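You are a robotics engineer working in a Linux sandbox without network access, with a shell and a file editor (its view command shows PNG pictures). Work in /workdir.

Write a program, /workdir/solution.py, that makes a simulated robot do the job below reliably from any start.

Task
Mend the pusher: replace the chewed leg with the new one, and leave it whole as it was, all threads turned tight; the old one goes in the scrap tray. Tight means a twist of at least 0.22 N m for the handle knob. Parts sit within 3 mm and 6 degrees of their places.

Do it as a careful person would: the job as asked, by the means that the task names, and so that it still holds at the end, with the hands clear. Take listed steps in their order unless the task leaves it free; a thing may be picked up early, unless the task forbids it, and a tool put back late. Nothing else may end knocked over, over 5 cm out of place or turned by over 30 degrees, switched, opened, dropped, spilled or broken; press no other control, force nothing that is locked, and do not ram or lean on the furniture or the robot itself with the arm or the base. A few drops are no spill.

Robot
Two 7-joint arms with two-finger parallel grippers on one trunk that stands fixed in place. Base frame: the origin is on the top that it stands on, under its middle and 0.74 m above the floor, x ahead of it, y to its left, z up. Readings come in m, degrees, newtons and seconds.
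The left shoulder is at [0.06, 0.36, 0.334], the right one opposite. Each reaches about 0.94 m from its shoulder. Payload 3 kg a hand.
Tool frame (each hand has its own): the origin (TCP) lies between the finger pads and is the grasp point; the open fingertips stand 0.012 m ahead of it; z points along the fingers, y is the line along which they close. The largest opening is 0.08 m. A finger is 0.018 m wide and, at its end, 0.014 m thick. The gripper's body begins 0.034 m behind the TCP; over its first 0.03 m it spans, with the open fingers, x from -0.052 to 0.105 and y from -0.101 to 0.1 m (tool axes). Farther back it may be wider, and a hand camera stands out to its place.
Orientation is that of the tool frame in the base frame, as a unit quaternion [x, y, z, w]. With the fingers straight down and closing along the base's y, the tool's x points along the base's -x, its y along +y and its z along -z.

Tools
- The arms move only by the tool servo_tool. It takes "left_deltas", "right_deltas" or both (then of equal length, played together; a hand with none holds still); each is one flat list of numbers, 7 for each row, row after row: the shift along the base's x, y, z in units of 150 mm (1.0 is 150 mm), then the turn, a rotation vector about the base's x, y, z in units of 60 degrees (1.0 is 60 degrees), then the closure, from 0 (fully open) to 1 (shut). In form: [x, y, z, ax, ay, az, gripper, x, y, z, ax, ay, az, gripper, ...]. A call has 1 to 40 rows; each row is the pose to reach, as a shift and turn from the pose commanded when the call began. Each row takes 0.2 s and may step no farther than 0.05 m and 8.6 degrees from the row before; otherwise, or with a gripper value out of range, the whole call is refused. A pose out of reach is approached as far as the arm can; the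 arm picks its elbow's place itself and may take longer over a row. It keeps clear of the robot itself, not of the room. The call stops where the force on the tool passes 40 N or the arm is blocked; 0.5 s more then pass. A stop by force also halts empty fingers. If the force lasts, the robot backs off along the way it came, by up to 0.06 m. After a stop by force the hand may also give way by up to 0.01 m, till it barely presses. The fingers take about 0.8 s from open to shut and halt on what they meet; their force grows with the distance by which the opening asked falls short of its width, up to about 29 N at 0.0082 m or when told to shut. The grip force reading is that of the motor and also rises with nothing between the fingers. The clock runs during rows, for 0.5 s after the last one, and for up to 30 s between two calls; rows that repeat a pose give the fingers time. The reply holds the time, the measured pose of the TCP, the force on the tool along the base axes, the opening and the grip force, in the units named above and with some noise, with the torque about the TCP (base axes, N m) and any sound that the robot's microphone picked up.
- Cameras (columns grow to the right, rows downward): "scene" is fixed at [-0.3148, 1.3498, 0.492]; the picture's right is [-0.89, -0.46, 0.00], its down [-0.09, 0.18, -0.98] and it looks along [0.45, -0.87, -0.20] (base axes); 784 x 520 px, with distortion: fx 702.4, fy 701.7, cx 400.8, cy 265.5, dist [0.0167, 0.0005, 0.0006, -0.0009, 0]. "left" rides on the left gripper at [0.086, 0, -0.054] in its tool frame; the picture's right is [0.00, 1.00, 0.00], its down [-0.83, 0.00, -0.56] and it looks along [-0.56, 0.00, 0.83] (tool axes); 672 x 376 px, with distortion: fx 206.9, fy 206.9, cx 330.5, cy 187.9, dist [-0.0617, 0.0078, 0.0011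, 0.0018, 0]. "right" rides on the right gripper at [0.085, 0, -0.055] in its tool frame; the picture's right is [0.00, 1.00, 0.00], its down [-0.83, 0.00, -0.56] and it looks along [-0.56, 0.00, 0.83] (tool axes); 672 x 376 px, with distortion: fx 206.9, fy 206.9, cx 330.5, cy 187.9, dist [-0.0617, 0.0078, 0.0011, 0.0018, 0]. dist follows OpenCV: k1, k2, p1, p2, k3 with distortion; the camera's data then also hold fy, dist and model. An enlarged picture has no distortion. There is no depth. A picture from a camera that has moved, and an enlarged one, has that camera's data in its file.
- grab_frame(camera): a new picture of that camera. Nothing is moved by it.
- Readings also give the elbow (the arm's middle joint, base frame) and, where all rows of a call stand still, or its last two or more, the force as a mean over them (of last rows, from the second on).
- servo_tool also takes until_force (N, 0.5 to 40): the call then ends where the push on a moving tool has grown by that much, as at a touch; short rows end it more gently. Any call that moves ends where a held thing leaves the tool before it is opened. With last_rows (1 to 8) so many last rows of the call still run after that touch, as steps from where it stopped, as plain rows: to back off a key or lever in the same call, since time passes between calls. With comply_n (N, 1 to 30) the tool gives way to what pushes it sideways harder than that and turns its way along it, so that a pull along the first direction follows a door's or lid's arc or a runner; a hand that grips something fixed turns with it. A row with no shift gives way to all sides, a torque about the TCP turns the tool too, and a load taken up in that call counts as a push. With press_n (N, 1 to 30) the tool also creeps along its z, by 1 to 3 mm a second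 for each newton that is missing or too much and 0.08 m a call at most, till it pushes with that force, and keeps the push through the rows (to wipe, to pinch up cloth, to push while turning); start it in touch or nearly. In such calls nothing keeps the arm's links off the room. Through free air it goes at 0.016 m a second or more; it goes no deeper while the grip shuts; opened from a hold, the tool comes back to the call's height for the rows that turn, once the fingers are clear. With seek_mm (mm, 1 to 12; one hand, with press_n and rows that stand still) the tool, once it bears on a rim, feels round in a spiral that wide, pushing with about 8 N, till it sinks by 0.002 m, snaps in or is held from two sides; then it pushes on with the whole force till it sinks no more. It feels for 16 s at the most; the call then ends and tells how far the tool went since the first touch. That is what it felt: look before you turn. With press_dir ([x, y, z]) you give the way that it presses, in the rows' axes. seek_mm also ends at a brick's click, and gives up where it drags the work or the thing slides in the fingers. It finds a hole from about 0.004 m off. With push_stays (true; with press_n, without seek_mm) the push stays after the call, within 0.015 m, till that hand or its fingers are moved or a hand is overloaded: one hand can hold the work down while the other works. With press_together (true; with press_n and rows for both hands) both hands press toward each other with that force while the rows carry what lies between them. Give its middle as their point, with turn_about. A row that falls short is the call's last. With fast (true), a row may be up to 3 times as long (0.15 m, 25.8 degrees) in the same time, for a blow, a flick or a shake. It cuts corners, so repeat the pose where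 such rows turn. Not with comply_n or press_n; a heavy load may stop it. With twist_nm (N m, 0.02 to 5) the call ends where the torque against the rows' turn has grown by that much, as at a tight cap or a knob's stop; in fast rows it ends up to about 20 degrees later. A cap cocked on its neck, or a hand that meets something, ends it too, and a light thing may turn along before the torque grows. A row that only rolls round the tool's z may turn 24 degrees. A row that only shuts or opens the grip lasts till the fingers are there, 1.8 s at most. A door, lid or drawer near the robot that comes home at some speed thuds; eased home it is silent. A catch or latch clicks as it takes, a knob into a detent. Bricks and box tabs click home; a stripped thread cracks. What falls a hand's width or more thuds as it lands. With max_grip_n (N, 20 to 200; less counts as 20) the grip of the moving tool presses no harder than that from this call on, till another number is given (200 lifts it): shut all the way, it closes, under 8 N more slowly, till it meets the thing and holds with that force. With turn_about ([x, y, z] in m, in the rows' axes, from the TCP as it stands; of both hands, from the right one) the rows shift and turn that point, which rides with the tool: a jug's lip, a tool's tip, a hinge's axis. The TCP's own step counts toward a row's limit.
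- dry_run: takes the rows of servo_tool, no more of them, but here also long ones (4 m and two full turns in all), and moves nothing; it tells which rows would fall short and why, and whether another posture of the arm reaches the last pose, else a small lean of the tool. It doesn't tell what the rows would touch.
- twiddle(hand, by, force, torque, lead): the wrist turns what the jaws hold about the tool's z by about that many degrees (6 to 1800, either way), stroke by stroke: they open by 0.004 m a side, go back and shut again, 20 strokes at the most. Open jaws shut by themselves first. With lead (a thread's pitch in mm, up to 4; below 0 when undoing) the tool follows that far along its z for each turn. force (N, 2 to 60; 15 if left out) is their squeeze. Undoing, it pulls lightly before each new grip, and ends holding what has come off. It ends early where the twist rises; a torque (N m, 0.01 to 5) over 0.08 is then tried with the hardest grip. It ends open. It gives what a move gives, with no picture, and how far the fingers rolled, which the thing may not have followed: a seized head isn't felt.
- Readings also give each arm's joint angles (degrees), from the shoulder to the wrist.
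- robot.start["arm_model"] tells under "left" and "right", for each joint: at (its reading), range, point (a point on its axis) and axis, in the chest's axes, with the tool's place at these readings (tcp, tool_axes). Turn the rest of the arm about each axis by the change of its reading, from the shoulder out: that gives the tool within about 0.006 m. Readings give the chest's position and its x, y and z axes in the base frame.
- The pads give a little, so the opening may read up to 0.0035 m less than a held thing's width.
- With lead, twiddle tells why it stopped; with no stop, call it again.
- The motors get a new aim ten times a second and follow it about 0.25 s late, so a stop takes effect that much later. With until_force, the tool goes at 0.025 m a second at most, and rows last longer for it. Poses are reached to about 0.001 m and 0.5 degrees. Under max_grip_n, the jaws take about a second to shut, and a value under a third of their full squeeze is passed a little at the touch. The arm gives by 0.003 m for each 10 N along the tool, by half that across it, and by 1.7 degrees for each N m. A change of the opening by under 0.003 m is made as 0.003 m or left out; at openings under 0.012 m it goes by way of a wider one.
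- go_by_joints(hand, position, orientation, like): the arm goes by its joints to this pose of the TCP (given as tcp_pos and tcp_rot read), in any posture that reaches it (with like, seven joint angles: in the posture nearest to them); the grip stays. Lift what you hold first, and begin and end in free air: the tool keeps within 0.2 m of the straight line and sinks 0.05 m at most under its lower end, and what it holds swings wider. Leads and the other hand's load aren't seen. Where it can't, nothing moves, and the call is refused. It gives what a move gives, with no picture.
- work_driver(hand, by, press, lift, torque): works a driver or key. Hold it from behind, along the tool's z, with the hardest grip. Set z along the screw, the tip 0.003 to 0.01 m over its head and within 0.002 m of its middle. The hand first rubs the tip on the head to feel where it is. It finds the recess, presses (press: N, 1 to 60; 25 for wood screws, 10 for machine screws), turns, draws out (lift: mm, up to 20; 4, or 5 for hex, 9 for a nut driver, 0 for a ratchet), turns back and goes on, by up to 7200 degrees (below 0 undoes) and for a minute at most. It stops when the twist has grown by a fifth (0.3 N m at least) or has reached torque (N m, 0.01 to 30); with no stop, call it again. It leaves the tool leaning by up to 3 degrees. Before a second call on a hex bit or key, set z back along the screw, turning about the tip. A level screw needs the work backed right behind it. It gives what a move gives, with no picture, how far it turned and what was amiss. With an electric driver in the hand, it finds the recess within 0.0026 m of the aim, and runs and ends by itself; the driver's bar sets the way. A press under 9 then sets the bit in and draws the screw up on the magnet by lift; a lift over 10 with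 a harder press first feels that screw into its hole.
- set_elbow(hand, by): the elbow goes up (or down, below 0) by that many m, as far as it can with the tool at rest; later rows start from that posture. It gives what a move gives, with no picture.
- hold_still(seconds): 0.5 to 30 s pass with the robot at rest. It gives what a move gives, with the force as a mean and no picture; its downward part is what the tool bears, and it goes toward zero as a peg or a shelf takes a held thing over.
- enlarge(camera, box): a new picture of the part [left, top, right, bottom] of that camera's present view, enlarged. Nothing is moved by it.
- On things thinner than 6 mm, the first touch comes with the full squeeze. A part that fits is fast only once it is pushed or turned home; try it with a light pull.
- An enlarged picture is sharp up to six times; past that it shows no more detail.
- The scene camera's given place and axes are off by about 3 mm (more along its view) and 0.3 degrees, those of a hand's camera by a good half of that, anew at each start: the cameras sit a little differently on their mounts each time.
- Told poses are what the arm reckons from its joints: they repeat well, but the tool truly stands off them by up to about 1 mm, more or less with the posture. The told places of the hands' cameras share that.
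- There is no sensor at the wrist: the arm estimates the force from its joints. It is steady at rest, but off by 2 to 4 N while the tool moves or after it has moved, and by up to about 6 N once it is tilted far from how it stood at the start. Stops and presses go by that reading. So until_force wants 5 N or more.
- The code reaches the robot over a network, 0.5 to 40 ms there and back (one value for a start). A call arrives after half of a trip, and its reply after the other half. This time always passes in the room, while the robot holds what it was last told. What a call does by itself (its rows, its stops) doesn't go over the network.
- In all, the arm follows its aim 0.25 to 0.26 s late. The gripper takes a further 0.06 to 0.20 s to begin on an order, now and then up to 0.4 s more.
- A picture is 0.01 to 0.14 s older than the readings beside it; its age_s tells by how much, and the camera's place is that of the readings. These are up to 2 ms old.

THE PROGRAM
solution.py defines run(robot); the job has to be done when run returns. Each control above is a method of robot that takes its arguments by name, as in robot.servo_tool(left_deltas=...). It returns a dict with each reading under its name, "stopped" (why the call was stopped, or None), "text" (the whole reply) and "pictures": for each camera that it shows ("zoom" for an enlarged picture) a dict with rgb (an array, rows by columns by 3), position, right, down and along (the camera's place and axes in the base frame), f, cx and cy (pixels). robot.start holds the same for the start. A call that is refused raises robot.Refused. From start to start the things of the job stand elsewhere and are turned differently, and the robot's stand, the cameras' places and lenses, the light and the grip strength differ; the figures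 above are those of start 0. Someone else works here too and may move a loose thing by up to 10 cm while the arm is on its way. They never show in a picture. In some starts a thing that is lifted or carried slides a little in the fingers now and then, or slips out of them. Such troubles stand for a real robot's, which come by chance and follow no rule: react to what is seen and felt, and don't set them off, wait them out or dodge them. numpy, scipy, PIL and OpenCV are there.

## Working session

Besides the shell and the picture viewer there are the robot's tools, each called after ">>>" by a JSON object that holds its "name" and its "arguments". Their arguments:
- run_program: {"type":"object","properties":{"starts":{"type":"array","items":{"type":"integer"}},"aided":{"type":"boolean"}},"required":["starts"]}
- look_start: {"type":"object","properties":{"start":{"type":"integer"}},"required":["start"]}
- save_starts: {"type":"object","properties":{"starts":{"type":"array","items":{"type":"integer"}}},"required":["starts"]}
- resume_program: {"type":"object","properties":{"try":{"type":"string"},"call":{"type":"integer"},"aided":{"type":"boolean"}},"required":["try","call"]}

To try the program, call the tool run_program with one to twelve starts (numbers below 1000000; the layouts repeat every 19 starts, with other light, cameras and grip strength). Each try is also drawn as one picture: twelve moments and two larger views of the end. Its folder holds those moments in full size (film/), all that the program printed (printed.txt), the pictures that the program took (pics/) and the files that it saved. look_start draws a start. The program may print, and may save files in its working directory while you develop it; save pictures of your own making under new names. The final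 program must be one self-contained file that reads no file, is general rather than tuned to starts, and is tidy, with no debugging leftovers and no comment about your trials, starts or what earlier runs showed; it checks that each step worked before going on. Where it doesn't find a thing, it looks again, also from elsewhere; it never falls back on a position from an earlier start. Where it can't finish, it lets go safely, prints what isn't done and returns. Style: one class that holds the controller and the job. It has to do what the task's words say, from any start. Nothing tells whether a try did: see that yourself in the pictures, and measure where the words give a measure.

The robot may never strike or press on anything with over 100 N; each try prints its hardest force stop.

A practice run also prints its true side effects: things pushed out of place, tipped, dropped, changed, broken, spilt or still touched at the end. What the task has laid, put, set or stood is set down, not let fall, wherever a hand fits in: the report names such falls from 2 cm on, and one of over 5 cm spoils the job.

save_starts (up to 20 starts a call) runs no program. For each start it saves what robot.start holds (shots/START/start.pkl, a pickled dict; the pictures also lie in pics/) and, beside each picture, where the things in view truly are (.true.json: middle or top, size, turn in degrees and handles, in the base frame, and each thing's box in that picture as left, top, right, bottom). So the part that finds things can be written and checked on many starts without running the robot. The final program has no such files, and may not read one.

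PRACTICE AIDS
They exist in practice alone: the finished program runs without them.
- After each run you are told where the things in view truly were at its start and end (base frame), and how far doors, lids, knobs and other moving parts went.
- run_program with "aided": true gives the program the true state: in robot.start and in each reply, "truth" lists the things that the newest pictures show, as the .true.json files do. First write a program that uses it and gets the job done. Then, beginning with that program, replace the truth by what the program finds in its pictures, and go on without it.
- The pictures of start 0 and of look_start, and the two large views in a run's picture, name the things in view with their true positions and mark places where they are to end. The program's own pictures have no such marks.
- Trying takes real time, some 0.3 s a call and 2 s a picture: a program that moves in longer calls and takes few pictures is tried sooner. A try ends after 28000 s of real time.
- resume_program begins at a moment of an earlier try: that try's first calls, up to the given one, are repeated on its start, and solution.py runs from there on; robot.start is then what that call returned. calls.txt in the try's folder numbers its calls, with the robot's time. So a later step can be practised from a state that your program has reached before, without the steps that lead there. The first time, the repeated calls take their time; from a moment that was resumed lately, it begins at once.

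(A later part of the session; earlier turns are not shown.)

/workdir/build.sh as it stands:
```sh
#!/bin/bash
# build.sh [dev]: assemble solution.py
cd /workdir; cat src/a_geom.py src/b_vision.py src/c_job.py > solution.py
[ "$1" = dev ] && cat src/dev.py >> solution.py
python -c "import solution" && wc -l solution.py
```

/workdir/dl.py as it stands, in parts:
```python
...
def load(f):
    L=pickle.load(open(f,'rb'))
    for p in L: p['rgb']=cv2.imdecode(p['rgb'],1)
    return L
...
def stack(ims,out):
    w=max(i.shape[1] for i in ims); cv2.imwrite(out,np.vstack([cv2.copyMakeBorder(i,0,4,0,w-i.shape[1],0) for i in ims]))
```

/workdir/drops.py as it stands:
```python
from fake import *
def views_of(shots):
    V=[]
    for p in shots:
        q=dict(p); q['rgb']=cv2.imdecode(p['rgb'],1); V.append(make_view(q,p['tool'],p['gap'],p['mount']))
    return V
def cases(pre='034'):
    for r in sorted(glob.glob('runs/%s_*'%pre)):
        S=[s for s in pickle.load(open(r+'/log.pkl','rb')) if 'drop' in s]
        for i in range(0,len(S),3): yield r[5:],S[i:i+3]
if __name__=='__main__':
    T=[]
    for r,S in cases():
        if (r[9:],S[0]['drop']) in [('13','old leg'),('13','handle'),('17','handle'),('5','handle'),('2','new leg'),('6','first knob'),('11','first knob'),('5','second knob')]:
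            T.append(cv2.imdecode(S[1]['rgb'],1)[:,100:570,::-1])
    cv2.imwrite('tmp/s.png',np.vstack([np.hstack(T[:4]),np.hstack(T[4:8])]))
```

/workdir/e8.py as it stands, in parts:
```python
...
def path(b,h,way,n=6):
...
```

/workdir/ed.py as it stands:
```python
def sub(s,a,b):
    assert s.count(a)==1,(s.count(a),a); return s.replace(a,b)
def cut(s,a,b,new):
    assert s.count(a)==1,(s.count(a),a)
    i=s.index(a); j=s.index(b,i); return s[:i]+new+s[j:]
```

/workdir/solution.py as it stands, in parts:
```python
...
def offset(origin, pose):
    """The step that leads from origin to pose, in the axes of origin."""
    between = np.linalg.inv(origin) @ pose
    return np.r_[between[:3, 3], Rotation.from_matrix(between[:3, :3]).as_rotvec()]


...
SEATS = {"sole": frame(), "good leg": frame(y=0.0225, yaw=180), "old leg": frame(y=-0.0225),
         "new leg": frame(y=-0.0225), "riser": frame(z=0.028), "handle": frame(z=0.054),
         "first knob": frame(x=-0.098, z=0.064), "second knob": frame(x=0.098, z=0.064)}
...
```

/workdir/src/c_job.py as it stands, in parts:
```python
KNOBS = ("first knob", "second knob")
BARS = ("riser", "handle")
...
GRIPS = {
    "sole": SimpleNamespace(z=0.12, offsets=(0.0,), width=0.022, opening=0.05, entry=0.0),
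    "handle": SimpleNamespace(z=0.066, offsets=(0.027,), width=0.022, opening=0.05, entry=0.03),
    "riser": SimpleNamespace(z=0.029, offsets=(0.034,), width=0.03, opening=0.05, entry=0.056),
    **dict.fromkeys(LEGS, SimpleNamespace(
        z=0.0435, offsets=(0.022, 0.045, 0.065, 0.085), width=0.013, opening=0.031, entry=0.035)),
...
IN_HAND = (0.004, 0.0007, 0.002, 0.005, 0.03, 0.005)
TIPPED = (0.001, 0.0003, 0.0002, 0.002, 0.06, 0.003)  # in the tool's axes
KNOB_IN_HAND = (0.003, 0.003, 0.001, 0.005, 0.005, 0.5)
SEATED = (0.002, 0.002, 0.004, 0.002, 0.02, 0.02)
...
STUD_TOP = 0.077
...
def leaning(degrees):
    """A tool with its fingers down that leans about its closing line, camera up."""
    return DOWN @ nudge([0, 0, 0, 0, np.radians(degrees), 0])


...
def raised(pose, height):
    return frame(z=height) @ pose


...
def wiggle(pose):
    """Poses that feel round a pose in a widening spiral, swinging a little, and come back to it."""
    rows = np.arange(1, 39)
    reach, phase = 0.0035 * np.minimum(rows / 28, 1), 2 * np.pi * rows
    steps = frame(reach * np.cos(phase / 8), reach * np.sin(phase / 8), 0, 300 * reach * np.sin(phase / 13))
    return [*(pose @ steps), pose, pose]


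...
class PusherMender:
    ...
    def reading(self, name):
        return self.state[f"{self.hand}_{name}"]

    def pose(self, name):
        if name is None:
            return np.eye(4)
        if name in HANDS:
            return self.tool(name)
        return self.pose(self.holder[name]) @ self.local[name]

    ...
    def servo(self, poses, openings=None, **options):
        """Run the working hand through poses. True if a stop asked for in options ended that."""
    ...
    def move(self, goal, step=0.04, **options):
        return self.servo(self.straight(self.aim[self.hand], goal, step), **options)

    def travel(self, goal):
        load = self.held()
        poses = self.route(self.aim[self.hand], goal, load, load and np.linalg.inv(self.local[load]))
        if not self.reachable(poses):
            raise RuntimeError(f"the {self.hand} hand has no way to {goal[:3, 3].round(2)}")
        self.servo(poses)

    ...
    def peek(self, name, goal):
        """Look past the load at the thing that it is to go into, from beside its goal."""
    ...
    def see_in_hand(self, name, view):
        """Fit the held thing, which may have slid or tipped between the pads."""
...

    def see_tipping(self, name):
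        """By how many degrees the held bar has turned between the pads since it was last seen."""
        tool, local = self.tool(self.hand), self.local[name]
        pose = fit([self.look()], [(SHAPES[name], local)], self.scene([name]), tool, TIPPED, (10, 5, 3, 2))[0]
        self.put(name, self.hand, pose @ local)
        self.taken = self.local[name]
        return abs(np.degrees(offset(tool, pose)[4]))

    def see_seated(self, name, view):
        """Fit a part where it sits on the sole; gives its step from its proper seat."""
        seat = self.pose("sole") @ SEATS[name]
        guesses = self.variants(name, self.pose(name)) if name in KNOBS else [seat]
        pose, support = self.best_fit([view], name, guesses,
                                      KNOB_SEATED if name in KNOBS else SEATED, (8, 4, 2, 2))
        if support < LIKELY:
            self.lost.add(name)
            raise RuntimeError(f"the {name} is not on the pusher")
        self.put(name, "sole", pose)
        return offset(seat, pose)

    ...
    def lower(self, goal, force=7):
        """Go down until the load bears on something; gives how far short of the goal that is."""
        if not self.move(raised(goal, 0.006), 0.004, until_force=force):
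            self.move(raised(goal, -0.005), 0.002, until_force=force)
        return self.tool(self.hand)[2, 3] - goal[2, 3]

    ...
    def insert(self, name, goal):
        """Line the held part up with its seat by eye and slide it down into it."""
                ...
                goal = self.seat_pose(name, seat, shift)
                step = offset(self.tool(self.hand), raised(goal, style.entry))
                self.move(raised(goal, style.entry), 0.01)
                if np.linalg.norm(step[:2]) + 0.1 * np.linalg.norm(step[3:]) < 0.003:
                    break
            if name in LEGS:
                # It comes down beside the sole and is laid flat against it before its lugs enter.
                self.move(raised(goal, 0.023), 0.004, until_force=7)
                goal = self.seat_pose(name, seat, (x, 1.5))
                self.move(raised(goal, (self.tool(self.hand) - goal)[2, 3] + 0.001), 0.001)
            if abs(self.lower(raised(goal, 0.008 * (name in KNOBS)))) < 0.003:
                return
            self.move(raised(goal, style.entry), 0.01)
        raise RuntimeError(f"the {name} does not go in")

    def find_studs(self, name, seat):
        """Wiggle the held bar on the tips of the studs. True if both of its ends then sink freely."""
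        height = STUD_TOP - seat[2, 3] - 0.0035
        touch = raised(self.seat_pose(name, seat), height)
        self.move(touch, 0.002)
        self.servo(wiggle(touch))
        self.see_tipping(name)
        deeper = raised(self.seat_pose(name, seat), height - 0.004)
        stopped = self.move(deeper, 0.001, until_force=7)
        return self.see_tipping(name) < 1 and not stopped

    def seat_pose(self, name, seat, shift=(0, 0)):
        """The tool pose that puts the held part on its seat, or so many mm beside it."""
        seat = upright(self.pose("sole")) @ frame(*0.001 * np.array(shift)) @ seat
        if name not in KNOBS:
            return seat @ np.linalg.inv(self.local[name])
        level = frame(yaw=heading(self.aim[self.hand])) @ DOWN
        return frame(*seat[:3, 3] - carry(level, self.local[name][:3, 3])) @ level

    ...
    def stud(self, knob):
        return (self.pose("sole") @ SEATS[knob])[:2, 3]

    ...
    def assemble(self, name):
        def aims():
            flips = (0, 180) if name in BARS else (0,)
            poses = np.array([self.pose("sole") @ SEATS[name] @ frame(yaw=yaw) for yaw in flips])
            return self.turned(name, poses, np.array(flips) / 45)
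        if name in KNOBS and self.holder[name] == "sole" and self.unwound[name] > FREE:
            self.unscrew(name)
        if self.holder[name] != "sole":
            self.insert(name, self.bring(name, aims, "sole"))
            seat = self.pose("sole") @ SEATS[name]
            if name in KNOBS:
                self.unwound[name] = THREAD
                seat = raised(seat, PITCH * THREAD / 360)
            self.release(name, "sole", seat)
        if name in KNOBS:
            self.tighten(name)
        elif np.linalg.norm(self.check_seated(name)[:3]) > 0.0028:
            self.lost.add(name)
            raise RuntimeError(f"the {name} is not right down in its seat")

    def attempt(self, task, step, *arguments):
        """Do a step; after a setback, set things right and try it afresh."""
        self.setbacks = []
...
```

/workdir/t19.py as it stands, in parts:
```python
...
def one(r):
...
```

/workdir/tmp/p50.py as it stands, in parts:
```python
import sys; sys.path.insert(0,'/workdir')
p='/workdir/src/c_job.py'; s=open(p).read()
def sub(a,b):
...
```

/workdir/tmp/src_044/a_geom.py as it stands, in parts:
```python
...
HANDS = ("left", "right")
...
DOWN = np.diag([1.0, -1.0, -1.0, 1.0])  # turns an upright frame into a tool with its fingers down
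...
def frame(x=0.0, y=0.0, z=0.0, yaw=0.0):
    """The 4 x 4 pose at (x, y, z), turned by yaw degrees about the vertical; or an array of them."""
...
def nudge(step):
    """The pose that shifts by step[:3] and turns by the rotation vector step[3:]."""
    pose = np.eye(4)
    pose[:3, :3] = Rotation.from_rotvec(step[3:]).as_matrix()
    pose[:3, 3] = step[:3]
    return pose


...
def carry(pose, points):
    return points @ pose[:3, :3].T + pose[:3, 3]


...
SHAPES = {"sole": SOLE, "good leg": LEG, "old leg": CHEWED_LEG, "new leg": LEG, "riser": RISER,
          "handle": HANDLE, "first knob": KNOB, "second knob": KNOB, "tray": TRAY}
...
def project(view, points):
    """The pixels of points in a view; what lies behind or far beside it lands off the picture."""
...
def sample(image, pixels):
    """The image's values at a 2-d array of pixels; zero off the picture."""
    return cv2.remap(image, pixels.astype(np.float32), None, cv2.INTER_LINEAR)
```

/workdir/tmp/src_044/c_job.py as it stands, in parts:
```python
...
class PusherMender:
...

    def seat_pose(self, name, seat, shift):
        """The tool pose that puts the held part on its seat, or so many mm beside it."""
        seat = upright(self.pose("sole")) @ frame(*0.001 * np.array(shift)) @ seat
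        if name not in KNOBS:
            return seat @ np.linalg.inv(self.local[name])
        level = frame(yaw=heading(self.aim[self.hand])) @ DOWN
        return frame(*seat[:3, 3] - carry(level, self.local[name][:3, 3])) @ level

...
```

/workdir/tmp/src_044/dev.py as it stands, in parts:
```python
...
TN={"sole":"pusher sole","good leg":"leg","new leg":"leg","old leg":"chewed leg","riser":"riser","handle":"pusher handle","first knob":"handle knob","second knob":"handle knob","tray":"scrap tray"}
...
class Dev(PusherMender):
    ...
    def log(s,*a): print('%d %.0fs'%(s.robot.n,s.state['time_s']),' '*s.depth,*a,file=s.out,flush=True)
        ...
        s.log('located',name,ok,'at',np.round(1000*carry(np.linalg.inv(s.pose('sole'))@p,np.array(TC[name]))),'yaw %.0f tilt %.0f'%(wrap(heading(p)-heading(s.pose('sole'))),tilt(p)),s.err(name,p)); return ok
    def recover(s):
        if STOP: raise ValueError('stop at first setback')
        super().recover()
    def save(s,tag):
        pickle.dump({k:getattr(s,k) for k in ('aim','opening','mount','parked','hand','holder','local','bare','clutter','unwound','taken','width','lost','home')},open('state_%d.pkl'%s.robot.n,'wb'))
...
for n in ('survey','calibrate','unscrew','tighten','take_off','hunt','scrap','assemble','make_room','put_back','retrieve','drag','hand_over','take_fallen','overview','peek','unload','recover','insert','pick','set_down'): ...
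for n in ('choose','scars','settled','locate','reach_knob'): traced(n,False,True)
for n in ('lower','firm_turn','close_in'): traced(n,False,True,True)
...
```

View /workdir/tmp/s.png

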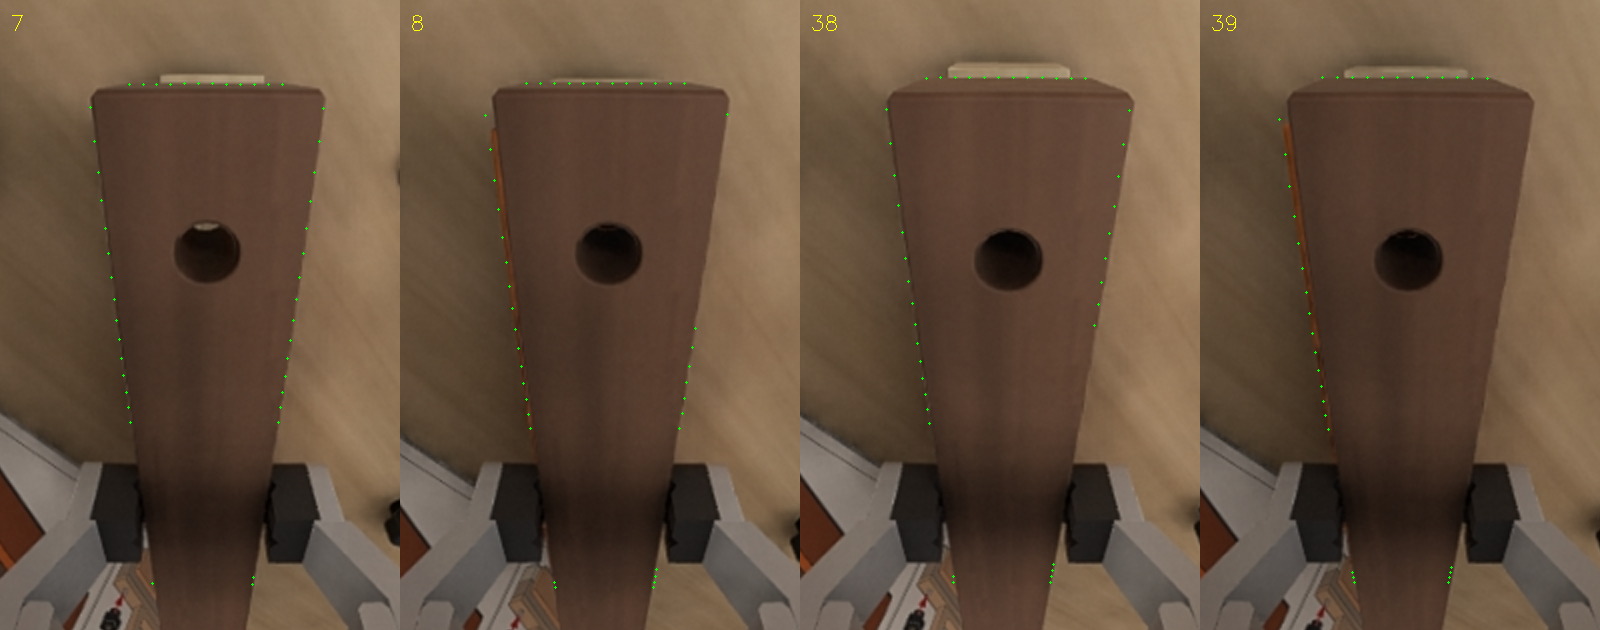

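```bash
cd /workdir && ls runs/044_start101; cat runs/044_start101/printed.txt; for s in 101 102 104; do echo $s; grep -n -i "grab_frame" runs/044_start$s/calls.txt | wc -l; done; sed -n 380,470p runs/044_start101/calls.txt | cut -c1-150
```

```text
calls.txt
film
film.png
pics
printed.txt
solution.py
The pusher is mended.
101
138
102
137
104
140
380 540.9 s servo_tool
381 541.4 s dry_run
382 542.7 s servo_tool
383 542.7 s grab_frame
384 543.2 s dry_run
385 544.5 s servo_tool
386 544.5 s grab_frame
387 545.3 s servo_tool
388 546.7 s servo_tool
389 547.6 s servo_tool
390 548.0 s dry_run
391 549.3 s servo_tool
392 549.4 s grab_frame
393 550.0 s dry_run
394 551.2 s servo_tool
395 551.3 s grab_frame
396 552.0 s servo_tool
397 553.9 s servo_tool
398 555.7 s servo_tool
399 556.6 s servo_tool
400 557.5 s servo_tool
401 557.5 s grab_frame
402 558.1 s dry_run
403 558.3 s dry_run
404 560.0 s servo_tool
405 561.5 s go_by_joints
406 561.5 s grab_frame
407 562.6 s servo_tool
408 564.1 s servo_tool
409 565.5 s servo_tool
410 566.4 s servo_tool
411 566.4 s grab_frame
412 566.9 s dry_run
413 567.1 s dry_run
414 568.8 s servo_tool
415 568.8 s grab_frame
416 569.8 s servo_tool
417 570.7 s servo_tool
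418 572.4 s servo_tool
419 573.3 s servo_tool
420 574.2 s servo_tool
421 574.4 s dry_run
422 574.6 s dry_run
423 575.9 s servo_tool
424 575.9 s grab_frame
425 577.5 s servo_tool
426 579.2 s servo_tool
427 582.0 s servo_tool
428 583.5 s servo_tool
429 584.4 s servo_tool
430 584.4 s grab_frame
431 587.5 s servo_tool
432 589.1 s servo_tool
433 590.0 s servo_tool
434 590.0 s grab_frame
435 592.9 s servo_tool
436 594.4 s servo_tool
437 595.7 s servo_tool
438 595.7 s grab_frame
439 599.1 s servo_tool
440 601.4 s servo_tool
441 603.2 s servo_tool
442 603.2 s grab_frame
443 606.5 s servo_tool
444 608.0 s servo_tool
445 608.9 s servo_tool
446 608.9 s grab_frame
447 612.5 s servo_tool
448 614.0 s servo_tool
449 614.9 s servo_tool
450 614.9 s grab_frame
451 618.0 s servo_tool
452 619.5 s servo_tool
453 620.4 s servo_tool
454 620.4 s grab_frame
455 623.7 s servo_tool
456 625.2 s servo_tool
457 626.3 s servo_tool
458 626.3 s grab_frame
459 629.7 s servo_tool
460 631.2 s servo_tool
461 632.1 s servo_tool
462 632.1 s grab_frame
463 635.4 s servo_tool
464 636.9 s servo_tool
465 637.8 s servo_tool
466 637.8 s grab_frame
467 641.2 s servo_tool
468 642.7 s servo_tool
469 643.6 s servo_tool
470 643.6 s grab_frame
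```

```bash
cd /workdir && cat > t35.py <<'EOF'
from drops import *
def tipping(before, after, name, tool, local, pivot=0.005):
    top = SHAPES[name][0].corners[:, 2].max()
    face = np.stack(np.meshgrid(np.linspace(0.08, 0.119, 80) * np.sign(local[0, 0]),
                                np.linspace(-0.013, 0.013, 50), [top]), axis=-1)[:, :, 0]
    leans = np.linspace(-0.12, 0.12, 121)
    look=lambda view,lean: sample(np.log(view.rgb[...,0]+8), project(before, carry(tool @ frame(z=pivot)@nudge([0, 0, 0, 0, lean, 0]) @frame(z=-pivot)@ local, face)))
    ref=look(before,0)
    c=[np.corrcoef(ref.ravel(),look(after,l).ravel())[0,1] for l in leans]
    return np.degrees(leans[np.argmax(c)]),max(c)
name=sys.argv[1]; TN={'riser':'riser','handle':'pusher handle'}[name]
for r in sys.argv[2:]:
  S=pickle.load(open('runs/%s/log.pkl'%r,'rb')); prev=None
  def true(s):
      t=[t for t in s['truth'] if t['name']==TN][0]; return np.degrees((np.ptp(t['foot_top_z'])-t['size'][2])/0.24)
  for s in S[1:]:
    if s['holder'].get(name) not in HANDS: continue
    z=s['poses'][name][2,3]
    if z>0.0745 or prev is None: prev=s; continue
    if z<0.06: continue
    a,b=views_of([prev,s]); loc=np.linalg.inv(prev['tool'])@prev['poses'][name]
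    print(s['call'],'z %.1f true %.1f -> %.1f'%(z*1000,true(prev),true(s)),*['| %.1f %.2f'%tipping(a,b,name,prev['tool'],loc,p) for p in (0,0.005)]); prev=s
EOF
python t35.py riser 050_start108 049_start108 047_start108
```

```text
11 z 73.3 true 0.5 -> 0.2 | -1.0 0.98 | -0.8 0.98
13 z 69.7 true 0.2 -> 0.2 | 0.2 1.00 | 0.2 1.00
27 z 73.3 true 0.0 -> 0.2 | -0.3 0.97 | -0.3 0.97
29 z 68.9 true 0.2 -> 1.7 | 0.3 0.99 | 0.2 0.99
43 z 73.8 true 0.5 -> 0.2 | -0.1 0.99 | -0.1 0.99
45 z 69.5 true 0.2 -> 0.2 | 0.2 0.99 | 0.1 0.99
59 z 73.4 true 0.0 -> 0.0 | -0.1 0.99 | -0.1 0.99
61 z 69.6 true 0.0 -> 0.2 | 0.1 1.00 | 0.1 1.00
75 z 73.1 true 0.2 -> 0.7 | -0.7 0.99 | -0.6 0.99
77 z 69.6 true 0.7 -> 1.0 | 0.1 0.99 | 0.1 0.99
91 z 72.7 true 0.5 -> 0.2 | -0.1 0.99 | -0.1 0.99
93 z 69.2 true 0.2 -> 0.2 | 0.1 1.00 | 0.1 1.00
107 z 72.6 true 0.2 -> 0.2 | -0.2 0.99 | -0.1 0.99
109 z 69.4 true 0.2 -> -0.0 | 0.2 0.99 | 0.2 0.99
123 z 73.0 true 0.2 -> 0.5 | -0.6 0.99 | -0.5 0.99
125 z 69.1 true 0.5 -> -0.0 | 0.1 1.00 | 0.1 1.00
126 z 68.0 true -0.0 -> -0.0 | 0.0 1.00 | 0.0 1.00
137 z 72.6 true 0.7 -> 0.2 | 1.7 0.99 | 1.5 0.99
139 z 68.7 true 0.2 -> 0.5 | 0.0 1.00 | 0.0 1.00
153 z 74.0 true 0.7 -> 0.7 | -0.1 1.00 | -0.1 1.00
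155 z 69.4 true 0.7 -> 1.0 | 0.1 1.00 | 0.0 1.00
169 z 72.2 true 4.3 -> 0.2 | -0.6 0.99 | -0.5 0.99
171 z 68.7 true 0.2 -> 0.2 | 0.0 1.00 | 0.0 1.00
185 z 72.6 true 0.5 -> 0.2 | 0.9 0.99 | 0.8 0.99
187 z 68.8 true 0.2 -> 0.7 | 0.0 1.00 | 0.0 1.00
13 z 65.3 true -0.0 -> -0.0 | -0.7 0.97 | -0.6 0.97
25 z 66.2 true 0.5 -> 0.2 | -0.8 0.97 | -0.7 0.98
38 z 65.4 true 0.2 -> 0.2 | -0.8 0.97 | -0.6 0.97
51 z 65.8 true 0.2 -> 0.2 | -0.1 0.98 | -0.1 0.98
63 z 65.8 true 0.2 -> 0.5 | -0.5 0.99 | -0.3 0.99
75 z 66.0 true 0.5 -> 0.7 | -0.6 0.98 | -0.5 0.98
88 z 65.1 true 0.5 -> 2.4 | -3.4 0.97 | -2.9 0.97
101 z 65.7 true 2.4 -> 1.7 | -2.5 0.95 | -1.9 0.95
113 z 65.8 true 1.9 -> 1.0 | -1.6 0.93 | -1.3 0.93
125 z 66.0 true 1.0 -> 1.0 | -2.1 0.94 | -1.5 0.94
137 z 66.1 true 0.7 -> 0.5 | -2.1 0.93 | -1.6 0.93
149 z 66.3 true 0.7 -> 0.2 | -1.9 0.93 | -1.6 0.93
162 z 65.9 true 0.5 -> 1.9 | -3.4 0.92 | -3.0 0.93
174 z 66.4 true 1.9 -> 1.0 | -1.9 0.90 | -2.2 0.90
187 z 65.4 true 1.2 -> 1.9 | 0.0 0.89 | 0.0 0.89
200 z 66.0 true 1.7 -> 1.0 | -2.9 0.96 | -2.2 0.96
213 z 65.6 true 0.7 -> 0.5 | -0.6 0.95 | -0.5 0.95
226 z 65.2 true 0.5 -> 2.9 | 2.5 0.95 | 2.1 0.95
238 z 65.5 true 3.1 -> 1.0 | 0.0 0.99 | 0.0 0.99
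250 z 66.8 true 1.0 -> 4.5 | -6.2 0.97 | -4.8 0.97
263 z 66.3 true 4.1 -> 1.2 | -1.3 0.92 | -1.0 0.92
276 z 65.7 true 1.2 -> 0.5 | -1.3 0.93 | -1.0 0.93
289 z 65.8 true 1.0 -> 0.2 | -0.7 0.94 | -0.6 0.94
302 z 65.8 true 0.0 -> 0.2 | -0.8 0.96 | -0.7 0.97
9 z 73.8 true 0.2 -> 0.2 | -0.2 0.99 | -0.2 0.99
12 z 70.7 true 0.2 -> 0.0 | -0.1 0.99 | -0.1 0.99
23 z 73.8 true 0.5 -> 0.2 | -0.3 0.99 | -0.2 0.99
26 z 70.8 true 0.2 -> 0.0 | -0.3 0.99 | -0.2 0.99
40 z 70.3 true 0.2 -> 1.2 | -1.1 0.99 | -0.9 0.99
54 z 70.5 true -0.0 -> 0.2 | -0.8 0.98 | -0.6 0.98
66 z 72.0 true -0.0 -> 2.4 | -3.4 0.97 | -3.0 0.97
```

```bash
cd /workdir && cat > tmp/p51.py <<'EOF'
import sys; sys.path.insert(0,'/workdir')
from ed import *
p='/workdir/src/c_job.py'; s=open(p).read()
s=sub(s,'''TIPPED = (0.001, 0.0003, 0.0002, 0.002, 0.06, 0.003)  # in the tool's axes
''','')
s=cut(s,'    def see_tipping','    def see_seated','''    def see_tipping(self, name, before):
        """By how many degrees the held bar has tipped between the pads since an earlier view."""
        after, local = self.look(), self.local[name]
        end = np.stack(np.meshgrid(np.sign(local[0, 0]) * np.linspace(0.08, 0.122, 80),
                                   np.linspace(-0.013, 0.013, 50), SHAPES[name][0].corners[:, 2].max()),
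                       axis=-1)[:, :, 0]

        def tipped(degrees):
            return frame(z=0.005) @ DOWN @ leaning(degrees) @ frame(z=-0.005) @ local

        def patch(view, degrees):
            pixels = project(view, carry(view.tool @ tipped(degrees), end))
            return np.log(sample(view.rgb[..., 0], pixels) + 8).ravel()

        best = max(np.arange(-7, 7, 0.1),
                   key=lambda degrees: np.corrcoef(patch(before, 0), patch(after, degrees))[0, 1])
        self.local[name] = self.taken = tipped(best)
        return abs(best)

''')
s=cut(s,'    def find_studs','    def seat_pose','''    def find_studs(self, name, seat, view):
        """Wiggle the held bar on the tips of the studs. True if both of its ends then sink freely.

        An end that rests on a stud tips the bar, and pushing on would wedge it on the other one.
        """
        tips = STUD_TOP - seat[2, 3]
        touch = raised(self.seat_pose(name, seat), tips - 0.0035)
        self.move(touch, 0.002)
        self.servo(wiggle(touch))
        for depth in (0.0045, 0.0075):
            ...

''')
open(p,'w').write(s)
EOF
echo skip
```

```text
skip
```

```bash
cd /workdir && cat > tmp/p51.py <<'EOF'
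import sys; sys.path.insert(0,'/workdir')
from ed import *
p='/workdir/src/c_job.py'; s=open(p).read()
s=sub(s,'''TIPPED = (0.001, 0.0003, 0.0002, 0.002, 0.06, 0.003)  # in the tool's axes
''','')
s=cut(s,'    def see_tipping','    def see_seated','''    def see_tipping(self, name, before, after):
        """By how many degrees the held bar has tipped between the pads from one view to the next."""
        tool, local, top = self.tool(self.hand), self.local[name], SHAPES[name][0].corners[:, 2].max()
        near_end = np.stack(np.meshgrid(np.sign(local[0, 0]) * np.linspace(0.08, 0.122, 80),
                                        np.linspace(-0.013, 0.013, 50), top), axis=-1)[:, :, 0]

        def tipped(degrees):
            return frame(z=0.005) @ DOWN @ leaning(degrees) @ frame(z=-0.005) @ local

        def patch(view, degrees):
            pixels = project(after, carry(tool @ tipped(degrees), near_end))
            return np.log(sample(view.rgb[..., 0], pixels) + 8).ravel()

        best = max(np.arange(-7, 7, 0.1),
                   key=lambda degrees: np.corrcoef(patch(before, 0), patch(after, degrees))[0, 1])
        self.local[name] = self.taken = tipped(best)
        return abs(best)

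''')
s=cut(s,'    def find_studs','    def seat_pose','''    def find_studs(self, name, seat, shift):
        """Wiggle the held bar on the tips of the studs. True if both of its ends then sink freely.

        An end that rests on a stud tips the bar, and pushing on would wedge it on the other stud.
        """
        def down_by(depth):
            return raised(self.seat_pose(name, seat, shift), STUD_TOP - seat[2, 3] - depth)

        views = [self.look()]
        self.move(down_by(0.0035), 0.002)
        self.servo(wiggle(down_by(0.0035)))
        views.append(self.look())
        self.see_tipping(name, *views)
        for depth in (0.0045, 0.0075):
            stopped = self.move(down_by(depth), 0.001, until_force=7)
            views.append(self.look())
            if self.see_tipping(name, *views[-2:]) > 0.7 or stopped:
                return False
        return True

''')
s=sub(s,'def seat_pose(self, name, seat, shift=(0, 0)):','def seat_pose(self, name, seat, shift):')
s=sub(s,'''                goal = self.seat_pose(name, seat, (x, 1.5))
                self.move(raised(goal, (self.tool(self.hand) - goal)[2, 3] + 0.001), 0.001)
            if abs(self.lower(''','''                shift = (x, 1.5)
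                goal = self.seat_pose(name, seat, shift)
                self.move(raised(goal, (self.tool(self.hand) - goal)[2, 3] + 0.001), 0.001)
            free = name not in BARS or self.find_studs(name, seat, shift)
            goal = self.seat_pose(name, seat, shift)
            if free and abs(self.lower(''')
s=sub(s,'''            raise RuntimeError(f"the {name} is not right down in its seat")
''','''            raise RuntimeError(f"the {name} is not right down in its seat")
        else:
            self.local[name] = SEATS[name]
''')
open(p,'w').write(s)
p='/workdir/src/dev.py'; s=open(p).read()
s=sub(s,'''    def recover(s):''','''    def see_tipping(s,name,a,b):
        l=s.local[name]; r=super().see_tipping(name,a,b); T=[t for t in (s.robot.truth or []) if t['name']==TN[name]]
        s.tip='%.1f/%.1f/%s'%(np.degrees(offset(l,s.local[name])[4]),np.degrees(s.pose(name)[2,0]),'%.1f'%np.degrees((np.ptp(T[0]['foot_top_z'])-T[0]['size'][2])/0.24) if T else '')
        s.log('tipping',s.tip); return r
    def recover(s):''')
s=sub(s,"'settled','locate'","'settled','find_studs','locate'")
open(p,'w').write(s)
EOF
python tmp/p51.py && cat > tmp/e21.py <<'EOF'

class Exp5(Dev):
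    o=[]
    def see_tipping(s,*a):
        r=super().see_tipping(*a); s.o.append(s.tip); return r
    def insert(s,name,goal):
        global wiggle
        if name in BARS:
            s.save('x'); print(name,'call',s.robot.n,s.hand,'grip',s.reading('grip_force')); style=GRIPS[name]; real=wiggle
            seat0=np.linalg.inv(s.pose('sole'))@goal; rng=np.random.default_rng(int(1e4*abs(goal[0,3])))
            for k in range(4 if name=='riser' else 8):
                dx,n,f=rng.normal(0,1.5,3).clip(-3.5,3.5); wiggle=real
                if k%4==1:
                    wiggle=lambda p:[p]; dx=0; n,f=rng.permutation([0,3])
                s.peek('sole',s.pose('sole')@seat0)
                seat=seat0@frame(dx/1000,(n+f)/2000,0,np.degrees((n-f)/196))
                s.travel(raised(s.seat_pose(name,seat,(0,0)),style.entry+.004)); s.see_in_hand(name,s.look()); s.move(raised(s.seat_pose(name,seat,(0,0)),style.entry),0.01)
                s.o=['%s%.1f %.1f %.1f h%.1f'%('W'*(wiggle is real),dx,n,f,np.degrees(s.local[name][2,0]))]
                ok=s.find_studs(name,seat,(0,0)); g=s.seat_pose(name,seat,(0,0))
                s.o.append('low %.1f'%(1000*s.lower(g)) if ok else 'BLOCKED')
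                s.move(raised(g,style.entry),0.008)
                s.look(); z=[t for t in s.robot.truth if t['name']=='pusher sole']
                print(*s.o,'SOLE UP'*bool(z and z[0]['centre'][2]>0.0405),sep='|')
            wiggle=real; goal=s.pose('sole')@seat0
        s.o=[]; super().insert(name,goal)
        if name in BARS: print('real',*s.o)
    def assemble(s,name):
        if name not in KNOBS: super().assemble(name)
MENDER=Exp5
EOF
./build.sh dev && cat tmp/e21.py >> solution.py && python -c "import solution"
```

```text
1922 solution.py
```

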